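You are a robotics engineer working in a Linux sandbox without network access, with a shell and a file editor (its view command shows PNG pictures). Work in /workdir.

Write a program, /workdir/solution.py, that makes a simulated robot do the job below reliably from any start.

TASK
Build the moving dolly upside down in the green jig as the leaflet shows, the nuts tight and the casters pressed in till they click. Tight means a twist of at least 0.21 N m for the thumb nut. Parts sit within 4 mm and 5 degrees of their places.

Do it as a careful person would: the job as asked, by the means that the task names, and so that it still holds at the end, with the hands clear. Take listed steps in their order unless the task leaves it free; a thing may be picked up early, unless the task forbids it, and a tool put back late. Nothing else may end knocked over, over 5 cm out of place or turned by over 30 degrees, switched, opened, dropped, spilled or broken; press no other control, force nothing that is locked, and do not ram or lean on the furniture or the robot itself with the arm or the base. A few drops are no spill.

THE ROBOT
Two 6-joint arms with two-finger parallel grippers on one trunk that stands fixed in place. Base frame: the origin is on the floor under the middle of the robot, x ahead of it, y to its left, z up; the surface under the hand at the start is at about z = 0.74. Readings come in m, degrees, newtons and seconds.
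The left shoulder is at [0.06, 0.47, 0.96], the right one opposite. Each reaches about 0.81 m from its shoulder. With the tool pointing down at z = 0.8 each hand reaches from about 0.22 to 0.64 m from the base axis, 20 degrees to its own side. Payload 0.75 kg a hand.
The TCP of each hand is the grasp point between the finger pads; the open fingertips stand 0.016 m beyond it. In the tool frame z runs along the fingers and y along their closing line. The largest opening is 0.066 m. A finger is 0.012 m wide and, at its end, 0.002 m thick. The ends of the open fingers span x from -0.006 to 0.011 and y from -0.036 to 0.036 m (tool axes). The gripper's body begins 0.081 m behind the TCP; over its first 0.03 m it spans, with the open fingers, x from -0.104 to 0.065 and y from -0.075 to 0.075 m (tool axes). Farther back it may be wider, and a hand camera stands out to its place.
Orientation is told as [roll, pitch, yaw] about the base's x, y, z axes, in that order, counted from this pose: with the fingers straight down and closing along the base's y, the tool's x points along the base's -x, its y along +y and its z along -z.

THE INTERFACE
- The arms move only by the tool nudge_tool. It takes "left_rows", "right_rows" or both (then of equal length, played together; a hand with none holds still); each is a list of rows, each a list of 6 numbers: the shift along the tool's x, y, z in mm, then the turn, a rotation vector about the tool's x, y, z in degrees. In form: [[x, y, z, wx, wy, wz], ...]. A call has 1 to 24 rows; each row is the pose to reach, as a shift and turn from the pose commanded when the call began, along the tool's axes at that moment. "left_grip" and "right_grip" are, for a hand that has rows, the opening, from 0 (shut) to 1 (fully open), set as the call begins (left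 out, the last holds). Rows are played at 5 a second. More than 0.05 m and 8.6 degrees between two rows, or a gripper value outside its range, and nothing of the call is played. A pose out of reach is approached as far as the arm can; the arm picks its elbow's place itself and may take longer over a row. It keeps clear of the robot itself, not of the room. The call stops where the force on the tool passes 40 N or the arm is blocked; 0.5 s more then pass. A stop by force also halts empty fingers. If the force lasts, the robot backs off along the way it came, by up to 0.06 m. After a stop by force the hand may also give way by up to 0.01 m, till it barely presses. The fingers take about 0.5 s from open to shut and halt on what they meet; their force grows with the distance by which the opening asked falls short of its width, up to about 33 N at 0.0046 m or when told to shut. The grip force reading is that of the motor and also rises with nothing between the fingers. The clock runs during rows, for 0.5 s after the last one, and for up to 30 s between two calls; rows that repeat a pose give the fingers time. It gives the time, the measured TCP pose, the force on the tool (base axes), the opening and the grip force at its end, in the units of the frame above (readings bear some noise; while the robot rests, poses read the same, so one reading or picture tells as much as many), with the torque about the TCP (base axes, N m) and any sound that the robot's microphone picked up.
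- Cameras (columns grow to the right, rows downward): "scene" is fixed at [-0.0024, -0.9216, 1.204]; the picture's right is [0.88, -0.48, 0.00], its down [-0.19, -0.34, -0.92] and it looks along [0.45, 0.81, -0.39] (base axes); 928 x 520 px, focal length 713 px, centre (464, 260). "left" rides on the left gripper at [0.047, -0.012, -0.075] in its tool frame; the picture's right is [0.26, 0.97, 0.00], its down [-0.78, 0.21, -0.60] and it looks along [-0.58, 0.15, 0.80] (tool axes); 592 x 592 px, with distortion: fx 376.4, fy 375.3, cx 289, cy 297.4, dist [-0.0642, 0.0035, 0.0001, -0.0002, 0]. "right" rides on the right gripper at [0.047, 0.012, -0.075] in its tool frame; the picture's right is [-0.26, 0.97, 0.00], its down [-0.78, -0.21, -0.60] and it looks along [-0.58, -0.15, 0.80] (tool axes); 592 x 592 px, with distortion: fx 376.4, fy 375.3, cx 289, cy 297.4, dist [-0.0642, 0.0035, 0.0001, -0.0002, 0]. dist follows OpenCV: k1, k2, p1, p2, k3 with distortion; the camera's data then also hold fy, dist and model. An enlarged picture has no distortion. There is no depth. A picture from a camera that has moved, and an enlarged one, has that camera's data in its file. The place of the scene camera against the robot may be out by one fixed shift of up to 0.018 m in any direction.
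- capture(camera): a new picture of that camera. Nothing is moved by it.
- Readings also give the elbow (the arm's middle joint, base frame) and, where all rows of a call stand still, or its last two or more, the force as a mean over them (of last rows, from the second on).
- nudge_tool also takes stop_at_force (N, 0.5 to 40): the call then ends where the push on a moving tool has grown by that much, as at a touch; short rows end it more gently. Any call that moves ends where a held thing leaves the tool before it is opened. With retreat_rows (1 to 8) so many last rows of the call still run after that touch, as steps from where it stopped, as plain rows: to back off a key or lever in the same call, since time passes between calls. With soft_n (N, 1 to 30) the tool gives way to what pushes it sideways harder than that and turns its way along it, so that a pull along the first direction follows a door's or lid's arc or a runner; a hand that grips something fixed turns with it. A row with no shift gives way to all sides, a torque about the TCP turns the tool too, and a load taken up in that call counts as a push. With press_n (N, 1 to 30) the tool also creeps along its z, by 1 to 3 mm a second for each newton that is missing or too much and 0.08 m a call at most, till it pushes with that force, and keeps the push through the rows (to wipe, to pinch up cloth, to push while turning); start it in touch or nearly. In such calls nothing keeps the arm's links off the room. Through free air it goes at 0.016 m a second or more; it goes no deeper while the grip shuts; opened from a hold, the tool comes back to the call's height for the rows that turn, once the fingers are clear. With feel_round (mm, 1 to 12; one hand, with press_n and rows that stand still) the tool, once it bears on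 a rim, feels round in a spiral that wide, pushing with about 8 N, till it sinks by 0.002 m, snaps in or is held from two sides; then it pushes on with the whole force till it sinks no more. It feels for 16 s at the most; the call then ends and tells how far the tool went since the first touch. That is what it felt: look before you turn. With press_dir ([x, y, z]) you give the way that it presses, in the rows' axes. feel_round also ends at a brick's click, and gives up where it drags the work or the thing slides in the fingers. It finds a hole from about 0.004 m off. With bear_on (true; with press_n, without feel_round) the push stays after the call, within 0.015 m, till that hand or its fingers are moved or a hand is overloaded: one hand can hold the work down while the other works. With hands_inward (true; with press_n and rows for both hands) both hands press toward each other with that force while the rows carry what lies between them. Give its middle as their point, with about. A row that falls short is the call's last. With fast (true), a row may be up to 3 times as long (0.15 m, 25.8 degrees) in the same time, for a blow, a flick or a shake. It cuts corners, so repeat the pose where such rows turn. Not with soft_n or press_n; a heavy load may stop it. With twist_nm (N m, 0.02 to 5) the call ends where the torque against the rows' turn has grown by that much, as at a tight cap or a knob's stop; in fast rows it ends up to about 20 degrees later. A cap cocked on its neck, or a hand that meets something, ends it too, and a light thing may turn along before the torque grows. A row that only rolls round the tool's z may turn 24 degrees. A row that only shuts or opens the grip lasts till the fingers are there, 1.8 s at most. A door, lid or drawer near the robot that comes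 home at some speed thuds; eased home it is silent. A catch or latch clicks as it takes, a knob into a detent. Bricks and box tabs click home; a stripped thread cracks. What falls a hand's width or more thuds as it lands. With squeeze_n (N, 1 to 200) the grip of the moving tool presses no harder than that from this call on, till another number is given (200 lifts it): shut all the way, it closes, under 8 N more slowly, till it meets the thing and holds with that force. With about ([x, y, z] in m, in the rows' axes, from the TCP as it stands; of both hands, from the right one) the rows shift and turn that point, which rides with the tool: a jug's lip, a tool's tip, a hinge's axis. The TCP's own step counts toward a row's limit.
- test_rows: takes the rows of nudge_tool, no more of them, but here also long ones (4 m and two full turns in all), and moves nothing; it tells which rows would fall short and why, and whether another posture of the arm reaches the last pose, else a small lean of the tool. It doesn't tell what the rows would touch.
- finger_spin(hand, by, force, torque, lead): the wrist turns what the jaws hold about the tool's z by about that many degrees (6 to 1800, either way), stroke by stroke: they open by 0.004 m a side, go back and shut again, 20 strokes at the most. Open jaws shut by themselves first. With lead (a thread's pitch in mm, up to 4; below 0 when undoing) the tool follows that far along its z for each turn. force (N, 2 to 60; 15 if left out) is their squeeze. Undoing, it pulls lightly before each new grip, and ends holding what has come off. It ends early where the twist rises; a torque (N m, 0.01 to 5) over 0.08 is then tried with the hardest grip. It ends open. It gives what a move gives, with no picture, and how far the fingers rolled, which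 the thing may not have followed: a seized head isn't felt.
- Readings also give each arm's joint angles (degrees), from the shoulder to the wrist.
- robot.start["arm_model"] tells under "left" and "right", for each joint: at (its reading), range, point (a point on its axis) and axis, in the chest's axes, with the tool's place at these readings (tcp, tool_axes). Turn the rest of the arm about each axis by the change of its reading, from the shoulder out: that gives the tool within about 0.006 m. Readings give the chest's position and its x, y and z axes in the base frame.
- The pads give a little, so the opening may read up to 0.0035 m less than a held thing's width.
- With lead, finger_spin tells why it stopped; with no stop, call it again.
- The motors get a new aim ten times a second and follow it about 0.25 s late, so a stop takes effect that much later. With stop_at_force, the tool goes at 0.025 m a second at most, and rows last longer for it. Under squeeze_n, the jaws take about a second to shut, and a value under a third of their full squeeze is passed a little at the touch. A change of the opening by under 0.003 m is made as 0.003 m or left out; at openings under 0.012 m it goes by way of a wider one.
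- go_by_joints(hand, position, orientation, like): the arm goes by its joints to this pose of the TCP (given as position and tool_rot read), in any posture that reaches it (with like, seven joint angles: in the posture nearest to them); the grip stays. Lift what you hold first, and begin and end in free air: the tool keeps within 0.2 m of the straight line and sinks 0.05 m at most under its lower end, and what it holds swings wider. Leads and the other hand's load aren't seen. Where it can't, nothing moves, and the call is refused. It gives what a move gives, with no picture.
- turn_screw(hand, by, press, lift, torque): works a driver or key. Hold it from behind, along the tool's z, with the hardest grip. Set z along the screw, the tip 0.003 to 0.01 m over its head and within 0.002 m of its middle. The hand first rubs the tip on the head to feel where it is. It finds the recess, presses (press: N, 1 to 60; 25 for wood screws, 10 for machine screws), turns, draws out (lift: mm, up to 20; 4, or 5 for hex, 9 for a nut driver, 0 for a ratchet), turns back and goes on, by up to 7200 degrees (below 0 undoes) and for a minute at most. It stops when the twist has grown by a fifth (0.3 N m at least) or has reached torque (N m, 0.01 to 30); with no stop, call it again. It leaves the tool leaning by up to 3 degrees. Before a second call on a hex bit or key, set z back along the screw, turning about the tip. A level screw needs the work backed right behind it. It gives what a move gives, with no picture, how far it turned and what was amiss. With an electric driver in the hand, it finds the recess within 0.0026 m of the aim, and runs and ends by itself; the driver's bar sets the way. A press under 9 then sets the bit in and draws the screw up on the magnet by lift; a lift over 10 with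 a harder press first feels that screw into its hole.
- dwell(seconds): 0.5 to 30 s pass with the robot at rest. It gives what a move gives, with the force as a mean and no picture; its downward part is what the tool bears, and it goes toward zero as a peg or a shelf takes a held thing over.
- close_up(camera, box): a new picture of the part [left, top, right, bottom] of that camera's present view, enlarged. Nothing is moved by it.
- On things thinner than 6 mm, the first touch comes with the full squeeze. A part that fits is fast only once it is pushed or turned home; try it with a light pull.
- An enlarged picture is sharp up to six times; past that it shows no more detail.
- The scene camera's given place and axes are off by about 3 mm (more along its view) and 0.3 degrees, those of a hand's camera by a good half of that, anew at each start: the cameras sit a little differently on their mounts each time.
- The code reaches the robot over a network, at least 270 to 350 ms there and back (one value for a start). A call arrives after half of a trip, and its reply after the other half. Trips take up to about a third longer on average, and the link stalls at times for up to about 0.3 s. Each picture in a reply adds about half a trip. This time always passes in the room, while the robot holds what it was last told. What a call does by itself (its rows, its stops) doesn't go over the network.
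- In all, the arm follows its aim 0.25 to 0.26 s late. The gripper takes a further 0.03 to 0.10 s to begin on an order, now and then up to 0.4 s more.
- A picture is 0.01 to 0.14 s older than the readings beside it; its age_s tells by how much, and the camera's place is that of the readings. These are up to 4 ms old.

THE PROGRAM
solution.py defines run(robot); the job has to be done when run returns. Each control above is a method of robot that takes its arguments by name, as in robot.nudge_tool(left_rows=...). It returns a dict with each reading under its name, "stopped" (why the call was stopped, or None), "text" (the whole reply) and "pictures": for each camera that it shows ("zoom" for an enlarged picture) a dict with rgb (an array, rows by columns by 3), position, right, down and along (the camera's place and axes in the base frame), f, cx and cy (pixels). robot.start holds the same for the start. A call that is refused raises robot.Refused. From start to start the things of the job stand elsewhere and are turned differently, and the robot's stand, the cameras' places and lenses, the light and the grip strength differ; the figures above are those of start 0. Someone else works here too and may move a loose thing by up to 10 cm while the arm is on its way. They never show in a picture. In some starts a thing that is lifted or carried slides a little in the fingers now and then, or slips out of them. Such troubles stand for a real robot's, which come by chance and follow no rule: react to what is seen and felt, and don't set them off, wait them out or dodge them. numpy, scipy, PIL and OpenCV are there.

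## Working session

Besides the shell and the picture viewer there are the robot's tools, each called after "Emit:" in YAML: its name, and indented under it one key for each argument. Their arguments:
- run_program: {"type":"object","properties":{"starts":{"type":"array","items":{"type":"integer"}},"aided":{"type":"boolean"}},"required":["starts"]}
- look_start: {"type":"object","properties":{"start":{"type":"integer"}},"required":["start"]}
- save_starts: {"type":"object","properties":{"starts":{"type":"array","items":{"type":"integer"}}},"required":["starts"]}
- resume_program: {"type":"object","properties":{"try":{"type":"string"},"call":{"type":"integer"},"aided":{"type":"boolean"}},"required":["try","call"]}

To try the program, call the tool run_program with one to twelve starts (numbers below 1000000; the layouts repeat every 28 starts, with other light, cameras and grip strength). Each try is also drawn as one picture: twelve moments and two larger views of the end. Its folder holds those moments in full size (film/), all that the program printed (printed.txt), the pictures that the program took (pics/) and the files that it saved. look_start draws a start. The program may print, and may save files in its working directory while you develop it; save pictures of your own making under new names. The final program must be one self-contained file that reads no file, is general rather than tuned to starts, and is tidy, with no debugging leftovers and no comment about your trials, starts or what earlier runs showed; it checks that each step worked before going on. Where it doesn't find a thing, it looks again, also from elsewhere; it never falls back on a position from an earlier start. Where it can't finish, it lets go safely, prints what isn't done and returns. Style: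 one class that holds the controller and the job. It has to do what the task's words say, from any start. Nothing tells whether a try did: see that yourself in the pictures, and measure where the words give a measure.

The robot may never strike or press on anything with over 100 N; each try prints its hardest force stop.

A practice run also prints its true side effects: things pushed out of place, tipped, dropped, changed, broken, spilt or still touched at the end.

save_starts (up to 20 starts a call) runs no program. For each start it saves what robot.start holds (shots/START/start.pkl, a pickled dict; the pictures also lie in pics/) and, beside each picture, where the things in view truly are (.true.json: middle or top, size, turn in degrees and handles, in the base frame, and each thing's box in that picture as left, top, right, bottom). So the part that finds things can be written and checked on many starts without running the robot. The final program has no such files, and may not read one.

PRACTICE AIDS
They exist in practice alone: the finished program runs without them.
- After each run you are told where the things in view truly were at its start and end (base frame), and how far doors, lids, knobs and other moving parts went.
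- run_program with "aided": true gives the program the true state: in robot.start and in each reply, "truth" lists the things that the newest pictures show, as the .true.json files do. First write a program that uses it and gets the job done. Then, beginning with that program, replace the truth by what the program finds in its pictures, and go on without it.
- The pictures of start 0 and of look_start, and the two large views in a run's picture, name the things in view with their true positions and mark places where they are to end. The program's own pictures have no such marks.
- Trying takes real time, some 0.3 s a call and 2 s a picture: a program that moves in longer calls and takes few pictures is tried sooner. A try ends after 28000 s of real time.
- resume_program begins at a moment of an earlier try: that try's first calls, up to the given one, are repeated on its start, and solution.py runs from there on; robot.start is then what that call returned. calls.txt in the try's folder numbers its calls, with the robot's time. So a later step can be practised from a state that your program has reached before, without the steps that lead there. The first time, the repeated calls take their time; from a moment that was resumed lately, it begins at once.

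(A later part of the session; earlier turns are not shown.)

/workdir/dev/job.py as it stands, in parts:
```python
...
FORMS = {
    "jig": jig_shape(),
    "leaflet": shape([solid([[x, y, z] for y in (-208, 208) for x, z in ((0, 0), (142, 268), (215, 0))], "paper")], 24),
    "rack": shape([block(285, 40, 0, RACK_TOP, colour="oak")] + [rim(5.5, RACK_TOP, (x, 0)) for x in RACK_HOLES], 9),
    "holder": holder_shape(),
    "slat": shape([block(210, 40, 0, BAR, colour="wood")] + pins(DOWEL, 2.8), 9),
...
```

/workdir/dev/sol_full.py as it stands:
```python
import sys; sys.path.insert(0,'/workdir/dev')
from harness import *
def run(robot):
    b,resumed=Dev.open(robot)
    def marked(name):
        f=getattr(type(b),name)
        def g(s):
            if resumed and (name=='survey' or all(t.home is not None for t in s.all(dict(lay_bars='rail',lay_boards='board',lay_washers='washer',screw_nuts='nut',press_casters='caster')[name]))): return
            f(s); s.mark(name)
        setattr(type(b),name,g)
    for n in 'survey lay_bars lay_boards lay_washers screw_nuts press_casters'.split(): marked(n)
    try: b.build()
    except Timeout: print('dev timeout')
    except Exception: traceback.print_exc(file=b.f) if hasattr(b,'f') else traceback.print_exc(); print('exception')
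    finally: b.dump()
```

```bash
cd /workdir/dev; W=140 ./lg 040_start41 | grep -v -E "offset|refit|follow"
```

```text
363 898s near nut 0.68 <79.7 101.4 72.8 | -0.3 -2.5 21.2>
363 898s sweep left <1.5 0.0 12.5 | 180.0 -30.0 180.0> [-360. -448.]
366 909s NUT [ 79.15 101.49  72.5 ] in tool <15.3 0.8 37.0 | -167.7 -25.8 153.3>
371 922s NUT [ 80.07 100.41  72.01] in tool <0.6 -1.3 13.2 | -174.1 -27.9 167.9>
374 932s NUT [80.96 99.87 71.52] in tool <0.6 -1.3 13.4 | -177.6 -28.0 175.0>
377 941s NUT [81.1  99.94 71.51] in tool <1.6 -0.1 12.0 | 173.6 -27.6 -166.8>
380 951s NUT [ 81.21 100.04  71.34] in tool <1.7 -0.1 12.5 | -176.2 -28.0 172.3>
383 960s NUT [81.24 99.88 70.8 ] in tool <1.7 -0.5 13.6 | 175.2 -28.1 -169.7>
386 970s NUT [81.39 99.88 70.81] in tool <0.7 0.8 12.7 | -175.5 -28.0 170.3>
389 980s NUT [ 81.2  100.04  70.48] in tool <1.7 0.0 12.5 | -166.8 -25.1 151.5>
392 989s NUT [ 81.36 100.11  69.99] in tool <1.9 0.7 12.8 | -159.2 -20.1 132.3>
395 999s NUT [ 80.89 100.27  69.74] in tool <2.7 -0.7 11.9 | -154.6 -12.9 115.1>
398 1008s NUT [ 80.85 100.77  69.28] in tool <1.3 0.4 13.0 | -152.3 -5.3 100.1>
401 1018s NUT [80.91 99.7  69.31] in tool <0.9 -0.1 13.5 | -154.3 -12.4 114.4>
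404 1028s NUT [81.16 99.66 68.71] in tool <1.5 0.1 12.7 | -152.0 -4.7 99.9>
407 1037s NUT [81.43 98.79 68.77] in tool <1.5 -1.3 12.7 | -152.1 4.7 83.2>
408 1043s   >> nudge_tool stopped in row 15 (left hand): the torque grew by the amount asked; the commanded pose is now the measured one
411 1048s NUT [81.77 98.56 68.44] in tool <1.1 -0.3 12.7 | -155.1 13.7 65.2>
413 1052s step 0.31 26.90
414 1053s step 0.52 27.20
415 1053s held nut 27.20 0.68 155 <81.4 98.5 69.1 | -1.9 -0.5 115.4> [-0.4 -0.1 0.6 | 0.27 0.27 -2.91]
417 1057s held nut 27.20 0.66 163 <81.3 99.5 68.4 | -1.5 0.5 114.2> [0.1 0.0 0.1 | 0.17 -0.70 -1.09]
417 1057s over [3.5 -2.2 8.1 | 0.18 -1.54 -1.24]
420 1065s held nut 27.20 0.63 155 <78.6 100.2 68.9 | -1.0 0.3 115.1> [-0.8 0.0 0.8 | 0.43 -0.61 -0.46]
420 1065s over [0.8 -1.4 8.6 | 0.16 -1.03 -0.34]
423 1074s held nut 27.20 0.62 153 <79.6 99.4 68.9 | -1.0 0.3 115.0> [-0.0 -0.0 0.2 | 0.33 -0.36 -0.40]
423 1074s over [1.9 -2.3 8.6 | 0.15 -1.00 -0.41]
426 1082s held nut 26.90 0.63 149 <78.8 99.2 69.1 | -0.9 0.2 115.0> [-0.5 0.0 0.6 | 0.39 -0.32 -0.38]
426 1082s over [1.0 -2.4 8.8 | 0.20 -0.90 -0.46]
429 1089s held nut 26.90 0.55 162 <75.1 99.4 70.8 | 0.9 0.0 106.3> [-4.0 0.2 2.6 | -0.36 1.08 -9.14]
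429 1089s over [-2.7 -2.2 10.5 | -0.33 0.86 -9.15]
432 1098s held nut 26.20 0.54 157 <72.3 98.7 73.1 | 2.2 -1.0 115.3> [-4.7 -0.4 2.2 | -0.20 2.84 0.40]
432 1098s over [-5.4 -2.9 12.8 | -0.06 2.35 -0.16]
434 1106s TROUBLE the nut does not go down
445 1135s near nut 0.74 <82.0 98.6 68.9 | -1.9 1.3 149.5>
445 1135s sweep left <1.5 0.0 12.5 | 180.0 -30.0 180.0> [-360. -444.]
448 1146s NUT [82.18 98.84 68.35] in tool <15.6 1.4 37.4 | -165.2 24.7 33.5>
451 1153s   >> nudge_tool stopped in row 4 (left hand): the torque grew by the amount asked; the commanded pose is now the measured one
454 1155s NUT [80.29 98.89 68.16] in tool <2.9 0.2 10.9 | -164.5 23.9 36.5>
456 1159s step 0.31 25.80
457 1160s step 0.35 25.80
458 1162s step 0.37 26.20
459 1163s step 0.37 26.50
460 1164s step 0.24 26.90
461 1165s step 0.12 26.90
462 1167s step 0.35 26.90
463 1168s step 0.41 27.20
464 1168s held nut 27.20 0.62 167 <78.7 101.2 68.1 | -1.3 2.4 158.4> [-1.6 2.3 -0.0 | -1.14 -1.09 11.53]
466 1171s held nut 27.50 0.66 162 <79.3 99.7 68.4 | -1.7 1.4 157.3> [-0.1 0.1 0.6 | 1.51 -0.98 -1.04]
466 1171s over [1.6 -1.9 8.1 | 1.05 -1.94 -1.11]
469 1178s held nut 27.20 0.59 163 <78.6 100.6 68.4 | -1.5 1.9 157.3> [-0.4 0.4 0.2 | 1.15 -1.63 -0.83]
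469 1178s over [0.9 -1.1 8.1 | 0.73 -2.32 -1.03]
472 1186s held nut 27.20 0.68 162 <78.3 100.8 67.9 | -0.8 1.7 155.9> [0.0 -0.2 -0.7 | 0.51 -1.46 -2.28]
472 1186s over [0.5 -0.9 7.6 | 0.07 -1.87 -2.46]
476 1194s held nut 26.50 0.64 162 <78.8 101.6 61.9 | 1.7 0.6 154.9> [-0.3 0.2 0.2 | -1.71 0.39 -3.38]
476 1194s over [1.0 -0.1 1.6 | -1.83 0.15 -3.49]
479 1198s NUT [ 78.27 100.94  60.84] in tool <14.9 2.8 33.0 | 168.5 25.9 -8.7>
479 1198s DONE
488 1218s measured board 0.75 [-1.9 0.6 0.3 | 0.02 -0.04 -0.76]
488 1218s measured board 0.74 [-1.1 0.1 0.1 | 0.01 0.02 -0.64]
488 1218s measured rail 0.67 [-0.1 1.6 -0.1 | -0.00 -0.04 -0.02]
488 1218s measured rail 0.58 [1.2 -0.5 0.2 | -0.04 0.02 0.06]
488 1218s measured nut 0.68 [1.2 -1.9 0.2 | 0.28 -0.30 153.28]
```

```bash
cd /workdir/dev; cat final.py mk.py; python3 final.py /tmp/f.py; awk 'length>120 {print NR": "$0}' /tmp/f.py
```

```text
"""job.py without its notes -> argv[1]"""
import ast,sys,re
src=open('/workdir/dev/job.py').read(); lines=src.split('\n'); drop=set()
for n in ast.walk(ast.parse(src)):
    if isinstance(n,ast.Expr) and isinstance(n.value,ast.Call) and isinstance(n.value.func,ast.Attribute) and n.value.func.attr=='note': drop|=set(range(n.lineno-1,n.end_lineno))
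    if isinstance(n,ast.FunctionDef) and n.name=='note': drop|=set(range(n.lineno-1,n.end_lineno+1))
out='\n'.join(l for k,l in enumerate(lines) if k not in drop)
assert '.note' not in out; compile(out,'s','exec'); open(sys.argv[1],'w').write(out)
print(len(out.split('\n')),'lines;',sum(len(l)>120 for l in out.split('\n')),'over 120')
import glob
open('/workdir/dev/job.py','w').write(''.join(open(f).read() for f in sorted(glob.glob('/workdir/dev/src/[a-z]_*.py'))))
2272 lines; 62 over 120
447:         values = {"green": np.minimum(green - red + float(view.table[1] - view.table[0]) - 0.06, green - blue + 0.15) / 0.06,
515:     clear = (np.abs(pixels - SIDE / 2) < SIDE / 2).all(1) & ~lookup(view.blind, pixels) & (sight @ view.frame[:3, 2] < 0)
646:         value, seen = (cv2.warpPerspective(np.float32(image), mapping, PLAN.shape[1::-1], flags=cv2.INTER_LINEAR | cv2.WARP_INVERSE_MAP)
648:         x, y, z = np.float32(PLAN[:, :1, 0] - view.frame[0, 3]), np.float32(PLAN[:1, :, 1] - view.frame[1, 3]), float(height - view.frame[2, 3])
707:         rests = [pose([[x, y, level + NUT]]), pose([[x, y, level + NUT]], about(X, np.pi)), pose([x, y, level + 14], yaws @ about(X, np.pi / 2))]
712:         tilts = np.array([about(Y, rad(pitch)) @ about(X, rad(roll)) for pitch in (-12, -6, 0, 6, 12) for roll in (-30, -15, 0, 15, 30)])
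713:         beds = pose([x, y, 0], about(Z, yaw)) @ pose([[0, aside, lift] for aside in (-10, 0, 10) for lift in (0, JIG_TOP)])
729:         explained = any(touching(other, [x, y, middle_of(other)[2]], 12) and abs(other.frame[:3, 1] @ about(Z, yaw)[:, 0]) < 0.2
735:         taken = any(touching(other, [x, y, level + height + 3 * (height < 8)], 1 + 6 * (other.form.size < 20)) for other in rivals
866:     flange = inverse(shoulder_frame(arm, errors)) @ frame @ inverse(moved(inverse(arm.fingers), errors[20:]) @ arm.fingers)
1004:     rows = [([x, 0, z], leaning(lean, roll), width, (x / 25) ** 2 + (lean / 45) ** 2 + (roll / 7) ** 2 + (z - 7) ** 2 / 12 + 2 * (lean < -35), "fit")
1007:     rows += [([x, widths[0] / 2 - 12, top / 2], about(X, -np.pi / 2) @ leaning(lean), top, (x / 25) ** 2 + (lean / 45) ** 2, "turn")
1044:         rows += [([4, 0, 17], leaning(lean) * flipped, 27, (lean / 30) ** 2 + 2 * (lean == 0) + (flip < 0), "fit" if abs(lean) < 35 else "turn")
1050:                 tip = [15.8, 0, 8.8] + 14 * axes[:, 2] + (4.8 + 14 * flare) * axes[:, 0] if lean > 10 else [6 - lean / 12, 0, -2]
1051:                 rows.append(([1.3, 0, 0] + lying @ tip, about(Y, rad(5.2)) @ lying @ axes * flipped, 35, (lean / 60) ** 2, "turn"))
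1055:             rows += [(AXLE - 4 * side * Y, about(Y, rad(22 + yaw)) @ lying @ leaning(lean) * flipped, 50, 2 + (lean / 50) ** 2, "shift")
1056:                      for yaw in (-44, -22, 0, 22, 44) for lean in (-45, -30, 0, 30, 45) if yaw + lean > -40 and (yaw < 40 or lean > -10)]
1245:             options[arm.name + "_rows"] = np.c_[relative[:, :3, 3], np.degrees(turn_vector(relative[:, :3, :3]))].tolist()
1287:         cost = strain(joints_for(arm, start)) / 4 - 3 * np.minimum(change, 1.3).min(1) - np.minimum(hand_gap(self.room(), start, opening), 4)
1288:         return lambda heights, aside=np.zeros(6): joints_for(arm, frames(swings[cost.argmin()], np.array(heights, float), aside))
1328:         for floor, pull in ((0, 0), (45, 0), (75, 0), (75, 60), (105, 0), (105, 70), (145, 0), (145, 70), (145, 140), (210, 120)):
1333:             spare = (gaps - np.minimum(15, wanted + 2 * np.minimum(np.arange(len(fine)), np.arange(len(fine))[::-1]))).min()
1371:         view.blind = view.outside | silhouette(seen_from(view, inverse(arm.fingers)), [b.corners for b in bodies], margin)
1438:         for x, y, distance, lean, roll in ((0, 20, 400, (0.3, 0), 0), (0, 0, 330, (0.1, 0.3), 50), (0, 40, 260, (0.5, 0.3), -60),
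1439:                                            (-30, 80, 240, (0.3, -0.3), -130), (0, 0, 300, (0, 0), 140), (40, 60, 220, (0.1, 0.5), 90),
1454:         self.things.append(SimpleNamespace(kind=kind, form=form or FORMS[kind], frame=frame, home=None, score=score, setbacks=0))
1465:         return [thing for thing in self.things if thing.kind in FORMS and thing.kind != "leaflet" and not among(thing, without)]
1486:         self.add("neighbour", np.eye(4), shape([block(800, 120, 0, 90, (70, 600)), block(800, 60, 0, 200, (70, 640))], 200))
1491:         self.add("pedestal", pose(self.right.shoulder + self.right.errors[:3]), shape([block(220, 2000, -300, -35)], 200))
1495:         self.left.errors[:6] = step_to(shoulder_frame(self.right, self.right.errors) @ between, pose(self.left.shoulder))
1511:                 if found.score > (SURE if kind in GRIPS else 0.25) and plausible(FORMS[kind], found.frame, self.known()):
1541:         turns = TWISTS if thing.kind == "nut" else SYMMETRY["washer"][:24 if thing.kind == "caster" and thing.frame[2, 2] > 0.9 else 1]
1542:         found = match_edges(thing.form, [thing.frame], views, spread, others) if thing.kind in ("caster", "washer") else likeliest()
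1556:         return [pose(place + 6 * tilts[:, :, 2] * [1, 1, 0], tilts) if kind == "washer" else pose(place) @ TWISTS for place in places]
1561:             if other is not lost and self.gap_between(lost, other) < 50 and best_views(views, other.form, other.frame, 1):
1580:         distance, spread, radius = (((180, 15, 110), (240, 90, 220)), ((280, 40, 130), (320, 130, 260)))[int(thing.form.size > 100)][ring]
1591:             best = likeliest(best, self.seek(thing.kind, views, self.area & (norm(PLAN - place[:2], axis=2) < radius), others))
1639:             return min(known, key=lambda thing: (thing.setbacks, thing.score < SURE, norm(thing.frame[:3, 3] - seat[:3, 3])))
1666:                 columns.append(efforts(arm, room, turned, grips.poses[mine], grips.widths[mine], thing.kind == "caster", lenient))
1674:             few = np.union1d(*(np.argsort(cost)[:None if thing.kind == "caster" else 60] for cost in (first.min(0), last)))
1676:             between = table(stops, few).min(1) + 1.5 * (stops[:, 2, 3:] > 33) if len(stops) else np.full((1, len(few)), np.inf)
1697:                 if level is not None and (level < 1 or level > 30 and plausible(thing.form, shifted(frame, level * Z), others) == 1):
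1702:         return [spot(board.frame, [x, 0, BOARD]) for board in self.all("board") if board.home is not None for x in (-SOCKET_Y, SOCKET_Y)]
1736:         cost = np.abs(heights - low - 25) / 10 + strain(joints_for(arm, hovers)) / 3 + 3 * np.maximum(8 - self.gaps(arm, hovers, 66), 0)
1739:         found = self.refit(thing, [self.look(arm)], loose(2, 1.5, 3, 3) if thing.kind == "caster" else loose(2, 0.5, 0.7, 2))
1784:         found = max(fits, key=lambda found: found.quality - 0.06 * norm(found.frame[:3, 2] - thing.frame[:3, 2]) + 0.02 * (found is fits[0]))
1797:         cost = self.awkwardness(arm, frames) + 0.05 * np.abs(joints_for(arm, frames @ inverse(arm.inside)) - self.joints(arm)).max(1)
1863:         self.put(bar, self.parking(bar, 40, (rests_of(bar.kind)[:, None] @ rolled(bar.kind, [45, -45])).reshape(-1, 4, 4)))
1869:                 return self.put(thing, places[(norm(places[:, :2, 3] - thing.frame[:2, 3], axis=1) > 70) & (places[:, 2, 3] < 33)])
1885:         """Clears away what lies on a thing, at its seat or, for a bar, in the jig. Returns whether there was anything."""
1888:             if other is not thing and any(touching(other, frame[:3, 3], thing.form.size + 160) for frame in (thing.frame, seat)):
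1893:                 in_jig = thing.form.size > 100 > other.form.size and (np.abs(other.frame[:2, 3]) < JIG.corners[:, :2].max(0)).all()
1900:         others = [other for other in self.loose_things() if not among(other, (thing, *self.waiting)) and self.gap_between(thing, other) < 70]
1909:         found = refine(joined(built), np.eye(4), [view], pivoted(loose(0.8, 0.5, 0.15, 0.2), point), near, reaches=(8, 4, 3))
1921:         """Feels for guides whose mouth is some depth above a goal, until the held thing is in. Returns the goal as felt."""
1926:             if thing.score < 0.35 or norm(arm.inside[:3, 2] - first[:3, 2]) > limit or self.awkwardness(arm, entry[None])[0] > 99:
1937:                 if sunk > 2.5 and norm(landed - aim[:2]) < 4 and thing.frame[2, 2] > (0.82 if thing.kind == "washer" else 0.97):
1976:                 if len(places) and self.awkwardness(arm, (places[:, None] @ SYMMETRY[thing.kind]).reshape(-1, 4, 4)).min() < 12:
2025:         return thing.score > SURE and norm(miss[:2]) < 4 and abs(rise) < 3.5 + 3 * flat and norm(miss[3:]) < rad(5 + 10 * flat)
2104:         holds = [(arm, inverse(pose(np.zeros(3), leaning(lean)) @ pose([-1.5 * bool(lean), 0, -12.5])), (lean / 10) ** 2)
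2173:         self.play(arm, [posture + pushing(arm, posture, -share * force * Z, seen[:3, 3]) for share in (0.7, 0.4, 0.2, 0)])
2254:         steps = {"finding the parts": self.survey, "the rails and the slat": self.lay_bars, "the boards": self.lay_boards,
```

```bash
cd /workdir/dev; cp -r src src_040; cp job.py /tmp/job_old.py; sed -n 100,180p src/a_geometry.py; cat dry.py; grep -n "0\.35\|\b66\b\|\b42\b\|size [<>] 100\|100 > " src/*.py | cut -c1-170
```

```text
    hull = ConvexHull(corners)
    normals, edges = hull.equations[:, :3], []
    for face, (triangle, neighbours) in enumerate(zip(hull.simplices, hull.neighbors)):
        for opposite, other in enumerate(neighbours):
            bend = normals[face] @ normals[other]
            if other > face and bend < 0.9995:
                ends = corners[np.delete(triangle, opposite)].ravel()
                edges.append(np.r_[ends, normals[face], normals[other], bend < 0.75])
    return SimpleNamespace(corners=corners, planes=np.unique(hull.equations.round(5), axis=0),
                           triangles=corners[hull.simplices], normals=normals,
                           edges=np.array(edges), colour=colour)


def rectangle(length, width, z, at=(0, 0)):
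    return np.array([[at[0] + a * length / 2, at[1] + b * width / 2, z]
                     for a in (-1, 1) for b in (-1, 1)])


def circle(radius, z, at=(0, 0), sides=20):
    angle = np.arange(sides) * 2 * np.pi / sides
    return np.c_[at[0] + radius * np.cos(angle), at[1] + radius * np.sin(angle), np.full(sides, z)]


def block(length, width, low, high, at=(0, 0), colour=None):
    return solid(np.r_[rectangle(length, width, low, at), rectangle(length, width, high, at)], colour)


def lathe(profile, at=(0, 0), colour=None, sides=20, frame=np.eye(4)):
    """A body of revolution from (radius, height) pairs."""
    return solid(carry(frame, np.vstack([circle(r, z, at, sides) for r, z in profile])), colour)


def rim(radius, z, at=(0, 0), facing=1, frame=np.eye(4)):
    """A circle drawn on a face, such as the mouth of a hole."""
    points = carry(frame, circle(radius, z, at))
    normal = np.tile(facing * frame[:3, 2], (len(points), 1))
    edges = np.c_[points, np.roll(points, 1, 0), normal, normal, np.ones(len(points))]
    return SimpleNamespace(planes=None, edges=edges, colour=None)


def skin(body, spacing):
    """Evenly spread points on a body, with their normals."""
    a, b, c = body.triangles.swapaxes(0, 1)
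    reach = np.cumsum(norm(np.cross(b - a, c - a), axis=1)) / 2
    count = np.arange(max(1, round(reach[-1] / spacing ** 2)))
    face = np.searchsorted(reach, (count + 0.5) / len(count) * reach[-1])
    u, v = np.sqrt((count * 0.7549 + 0.3) % 1)[:, None], ((count * 0.5698 + 0.6) % 1)[:, None]
    return (1 - u) * a[face] + u * (1 - v) * b[face] + u * v * c[face], body.normals[face]


def wire(edges, spacing):
    """Points along edges."""
    points = [np.linspace(e[:3], e[3:6], int(norm(e[3:6] - e[:3]) / spacing) + 2) for e in edges]
    points = np.vstack(points)
    return points[np.unique(np.round(points / (0.6 * spacing)), axis=0, return_index=True)[1]]


def shape(parts, spacing):
    """Bodies and rims as one rigid shape, with a coloured skin."""
    bodies = [part for part in parts if part.planes is not None]
    points, normals, colours = [], [], []
    for body in bodies:
        place, normal = skin(body, spacing)
        bare = np.ones(len(place), bool)
        for other in bodies:
            if other is not body:
                outside = (place + spacing / 2 * normal) @ other.planes[:, :3].T + other.planes[:, 3]
                bare &= outside.max(1) > 0
        points.append(place[bare])
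        normals.append(normal[bare])
        colours += [str(body.colour)] * bare.sum()
    corners = np.vstack([body.corners for body in bodies])
    edges = np.vstack([part.edges for part in parts])
    return SimpleNamespace(
        bodies=bodies, edges=edges, points=np.vstack(points), normals=np.vstack(normals),
        colours=np.array(colours), spacing=spacing, corners=corners, size=norm(corners, axis=1).max(),
        edge_colours=np.concatenate([[str(part.colour)] * len(part.edges) for part in parts]),
        hull=wire(edges[edges[:, 12] > 0], spacing))

import sys; sys.path.insert(0,'/workdir/dev'); sys.path.insert(0,'/workdir')
import harness,solution
b=harness.Dry.at(float(sys.argv[1])); harness.Dev.open=classmethod(lambda c,r:(b,True)); solution.run(None)
import resource; print("Maximum res",resource.getrusage(0).ru_maxrss/1000)
src/c_vision.py:4:SURE = 0.42
src/c_vision.py:224:    twins = [other for other in others if other.form is form and form.size < 100]
src/c_vision.py:272:    return 0.6 if form.size > 100 else 0.5
src/c_vision.py:287:    groups, fits, long = [(group, cover(form, group, views, maps)) for group in guesses], [], form.size > 100
src/c_vision.py:366:    return (points[:, 2].min() > -6) * share * (1.0 if footing > (0 if form.size > 100 else -form.size) else 0.6)
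src/c_vision.py:465:    alike = [other for other in others if other.form.size > 100 and colour in other.form.colours]
src/d_arm.py:53:    cost = (np.maximum(0, 1 - margin / rad([10, 5, 42, 30, 12, 15])) ** 2 * [1, 1, 12, 2, 2, 1]).sum(-1)
src/d_arm.py:156:    for body in (block(64, 152, -112, -81), block(26, 44, -96, -63, (58, 0)), block(84, 66, -165, -108, (-72, 0)),
src/d_arm.py:182:    local = (points - points.mean(0)) @ frame[:3, :3] if form.size > 100 else points - points.mean(0)
src/d_arm.py:185:    return level if steady and (form.size > 100 or under.min() > level - 0.7) else None
src/d_arm.py:286:    pad, angles = TIP - 4 * Z, np.array([6] if form.size > 100 else [8, 16, 30, 45, 60])
src/d_arm.py:306:    gaps = hand_gap(room, tools[likely], np.broadcast_to(np.minimum(widths + 7, 66), cost.shape)[likely])
src/d_arm.py:315:    return np.outer([-1, 1], 100 * X) if FORMS[kind].size > 100 else FORMS[kind].corners[:, 2].min() * Z[None]
src/d_arm.py:322:    cloud = dice.standard_normal((600, 3)) * np.exp(0.35 * dice.standard_normal((600, 1))) * spread
src/e_class.py:97:            options[arm.name + "_grip"] = float(np.clip(grip / 66, 0, 1))
src/e_class.py:250:            good = group[(self.gaps(arm, tools[group], 66) > 15) & (cost[group] < 40)]
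src/e_class.py:256:        self.go(arm, self.vantage(arm, np.asarray(target, float), distance, along, roll), None if arm.held else 66)
src/e_class.py:403:            views.append(self.view_of(arm, target, distance, 0.35 * way - Z, rad(80 * k - 80)))
src/e_class.py:408:        spread, others = loose(2, 2, 4, 10) if thing.form.size < 100 else loose(4, 2, 2, 2), self.known(thing)
src/e_class.py:450:        distance, spread, radius = (((180, 15, 110), (240, 90, 220)), ((280, 40, 130), (320, 130, 260)))[int(thing.form.size > 100)][ring]
src/e_class.py:562:        inner = cv2.erode(np.uint8(self.table), np.ones((13 if thing.form.size > 100 else 25,) * 2, np.uint8)) > 0
src/e_class.py:589:        openings = np.minimum(width + np.array([5, 7, 10, 14, 30 if thing.kind == "caster" else 14]), 66)
src/e_class.py:596:        if thing.form.size > 100:
src/e_class.py:608:        cost = np.abs(heights - low - 25) / 10 + strain(joints_for(arm, hovers)) / 3 + 3 * np.maximum(8 - self.gaps(arm, hovers, 66), 0)
src/e_class.py:610:        self.go(arm, joints_for(arm, shifted(tool, high * up)), 66)
src/e_class.py:612:        if found.quality < 0.42:
src/e_class.py:656:        fits += map(fitted, thing.frame @ SLIDES if thing.form.size > 100 else ())
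src/e_class.py:660:        if found.quality > 0.35:
src/e_class.py:699:            if thing.score > 0.35:
src/e_class.py:716:            if thing.form.size > 100 and thing.frame[2, 2] < 0.85 and goals[0, 2, 2] > 0.9:
src/e_class.py:770:                in_jig = thing.form.size > 100 > other.form.size and (np.abs(other.frame[:2, 3]) < JIG.corners[:, :2].max(0)).all()
src/e_class.py:788:        return found.frame if found.quality > 0.35 and found.count > 40 else np.eye(4)
src/e_class.py:794:        if arm.held.score < 0.35:
src/e_class.py:805:            if thing.score < 0.35 or norm(arm.inside[:3, 2] - first[:3, 2]) > limit or self.awkwardness(arm, entry[None])[0] > 99:
src/e_class.py:853:            holes = holes[(norm(holes[:, :2, 3] - thing.frame[:2, 3], axis=1) > 20) & (thing.score > 0.35)]
src/e_class.py:860:            self.grip(arm, min(self.opening(arm) + 10, 66))
src/e_class.py:862:            free = np.isfinite(strain(joints_for(arm, exits))) * np.minimum(self.gaps(arm, exits, 66), 8)
src/e_class.py:929:        good[good] = hand_gap(self.room(nut), tools[good], 42) > 1
src/e_class.py:954:        if found.quality < 0.35 or min(norm(seen[:2] - stud[:2]) for seen in (place, nut.frame[:3, 3])) > ON_STUD:
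src/e_class.py:973:            if twist > 0.15 + 0.35 * lean or (self.opening(arm) > least + 1.1 and twist > 0.15 + 0.15 * lean):
src/e_class.py:996:        self.go(arm, joints_for(arm, pose(nut.frame[:3, 3] + 28 * Z, about(Z, headings[0])) @ inverse(inside)), 42)
src/e_class.py:998:        way = self.ramp(arm, pose(centre, about(Z, headings[0])) @ inverse(inside), centre, 42)
src/e_class.py:1031:            self.stroke(arm, centre, [reached, headings[0]], 42)
src/e_class.py:1035:        self.grip(arm, 42)
src/e_class.py:1093:                spread = loose(1.5, 0.2, 0.1, 0.7) if thing.form.size > 100 else loose(2, 1.5, 2, 4)
src/e_class.py:1096:                if found.quality > SURE and thing.form.size > 100:
```

```bash
cd /workdir/dev; cp sol_full.py ../solution.py; ls ../ck | wc -l; grep -n "edge_colours" src/*.py *.py | cut -c1-120; (time python3 dry.py 138.7 > /tmp/dry_old_a.txt) 2>&1 | grep real; tail -3 /tmp/dry_old_a.txt; python3 dry.py 131.4 > /tmp/dry_old_b.txt; tail -3 /tmp/dry_old_b.txt; python3 -c "
from job import *
for k,f in FORMS.items(): print(k,round(f.size))"; cat t8.py
```

```text
246
src/a_geometry.py:176:        edge_colours=np.concatenate([[str(part.colour)] * len(part.edges) for part in parts]),
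job.py:176:        edge_colours=np.concatenate([[str(part.colour)] * len(part.edges) for part in parts]),
real	0m51.770s
  1588 c51 DONE caster
  1612 c51 MARK press_casters
Maximum res 202.836
  1529 c41 DONE caster
  1554 c42 MARK press_casters
Maximum res 202.896
jig 202
leaflet 368
rack 145
holder 126
slat 109
rail 109
board 163
washer 13
nut 16
caster 69
import sys; sys.path.insert(0,'dev')
from t5 import *
import resource
class Off(Dry):
    near=Builder.near; refit=Builder.refit
    def note(s,*w): s.out.append(w)
for run in sys.argv[1:]:
    if os.path.exists(f'runs/{run}/arms.pkl'): V=views(run)
    else: V=[load_view(f) for f in sorted(glob.glob(f'runs/{run}/v*.pkl'))[:28]]
    b=Off.at(131.4); b.out=[]; b.things=[t for t in b.things if t.kind in('jig','neighbour','pedestal')]; t0=time.process_time()
    def mv(arm,view): view.backdrop=silhouette(view,[carry(t.frame,t.form.corners) for t in b.all('leaflet')],0)
    b.mount_view=mv; b.take_stock(V)
    print(run[9:],*['%s '%k[:4]+','.join('%.0f'%(100*t.score) for t in b.all(k)) for k in COUNTS],'cpu %.0f rss %d'%(time.process_time()-t0,resource.getrusage(0).ru_maxrss//1024))
    for w in b.out:
        if w[0]=='seek': print('     ',*map(fmt,w))
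    for t in b.things: t.form=None if t.kind in FORMS else t.form
    pickle.dump((b.things,b.table,b.area),open(f'runs/{run}/stock.pkl','wb'))/workdir/dev/job.py:1866: UserWarning: Gimbal lock detected. Setting third angle to zero since it is not possible to uniquely determine all angles.
  self.note("fetch", thing.kind, arm.name, grip, width, ends[0])
```

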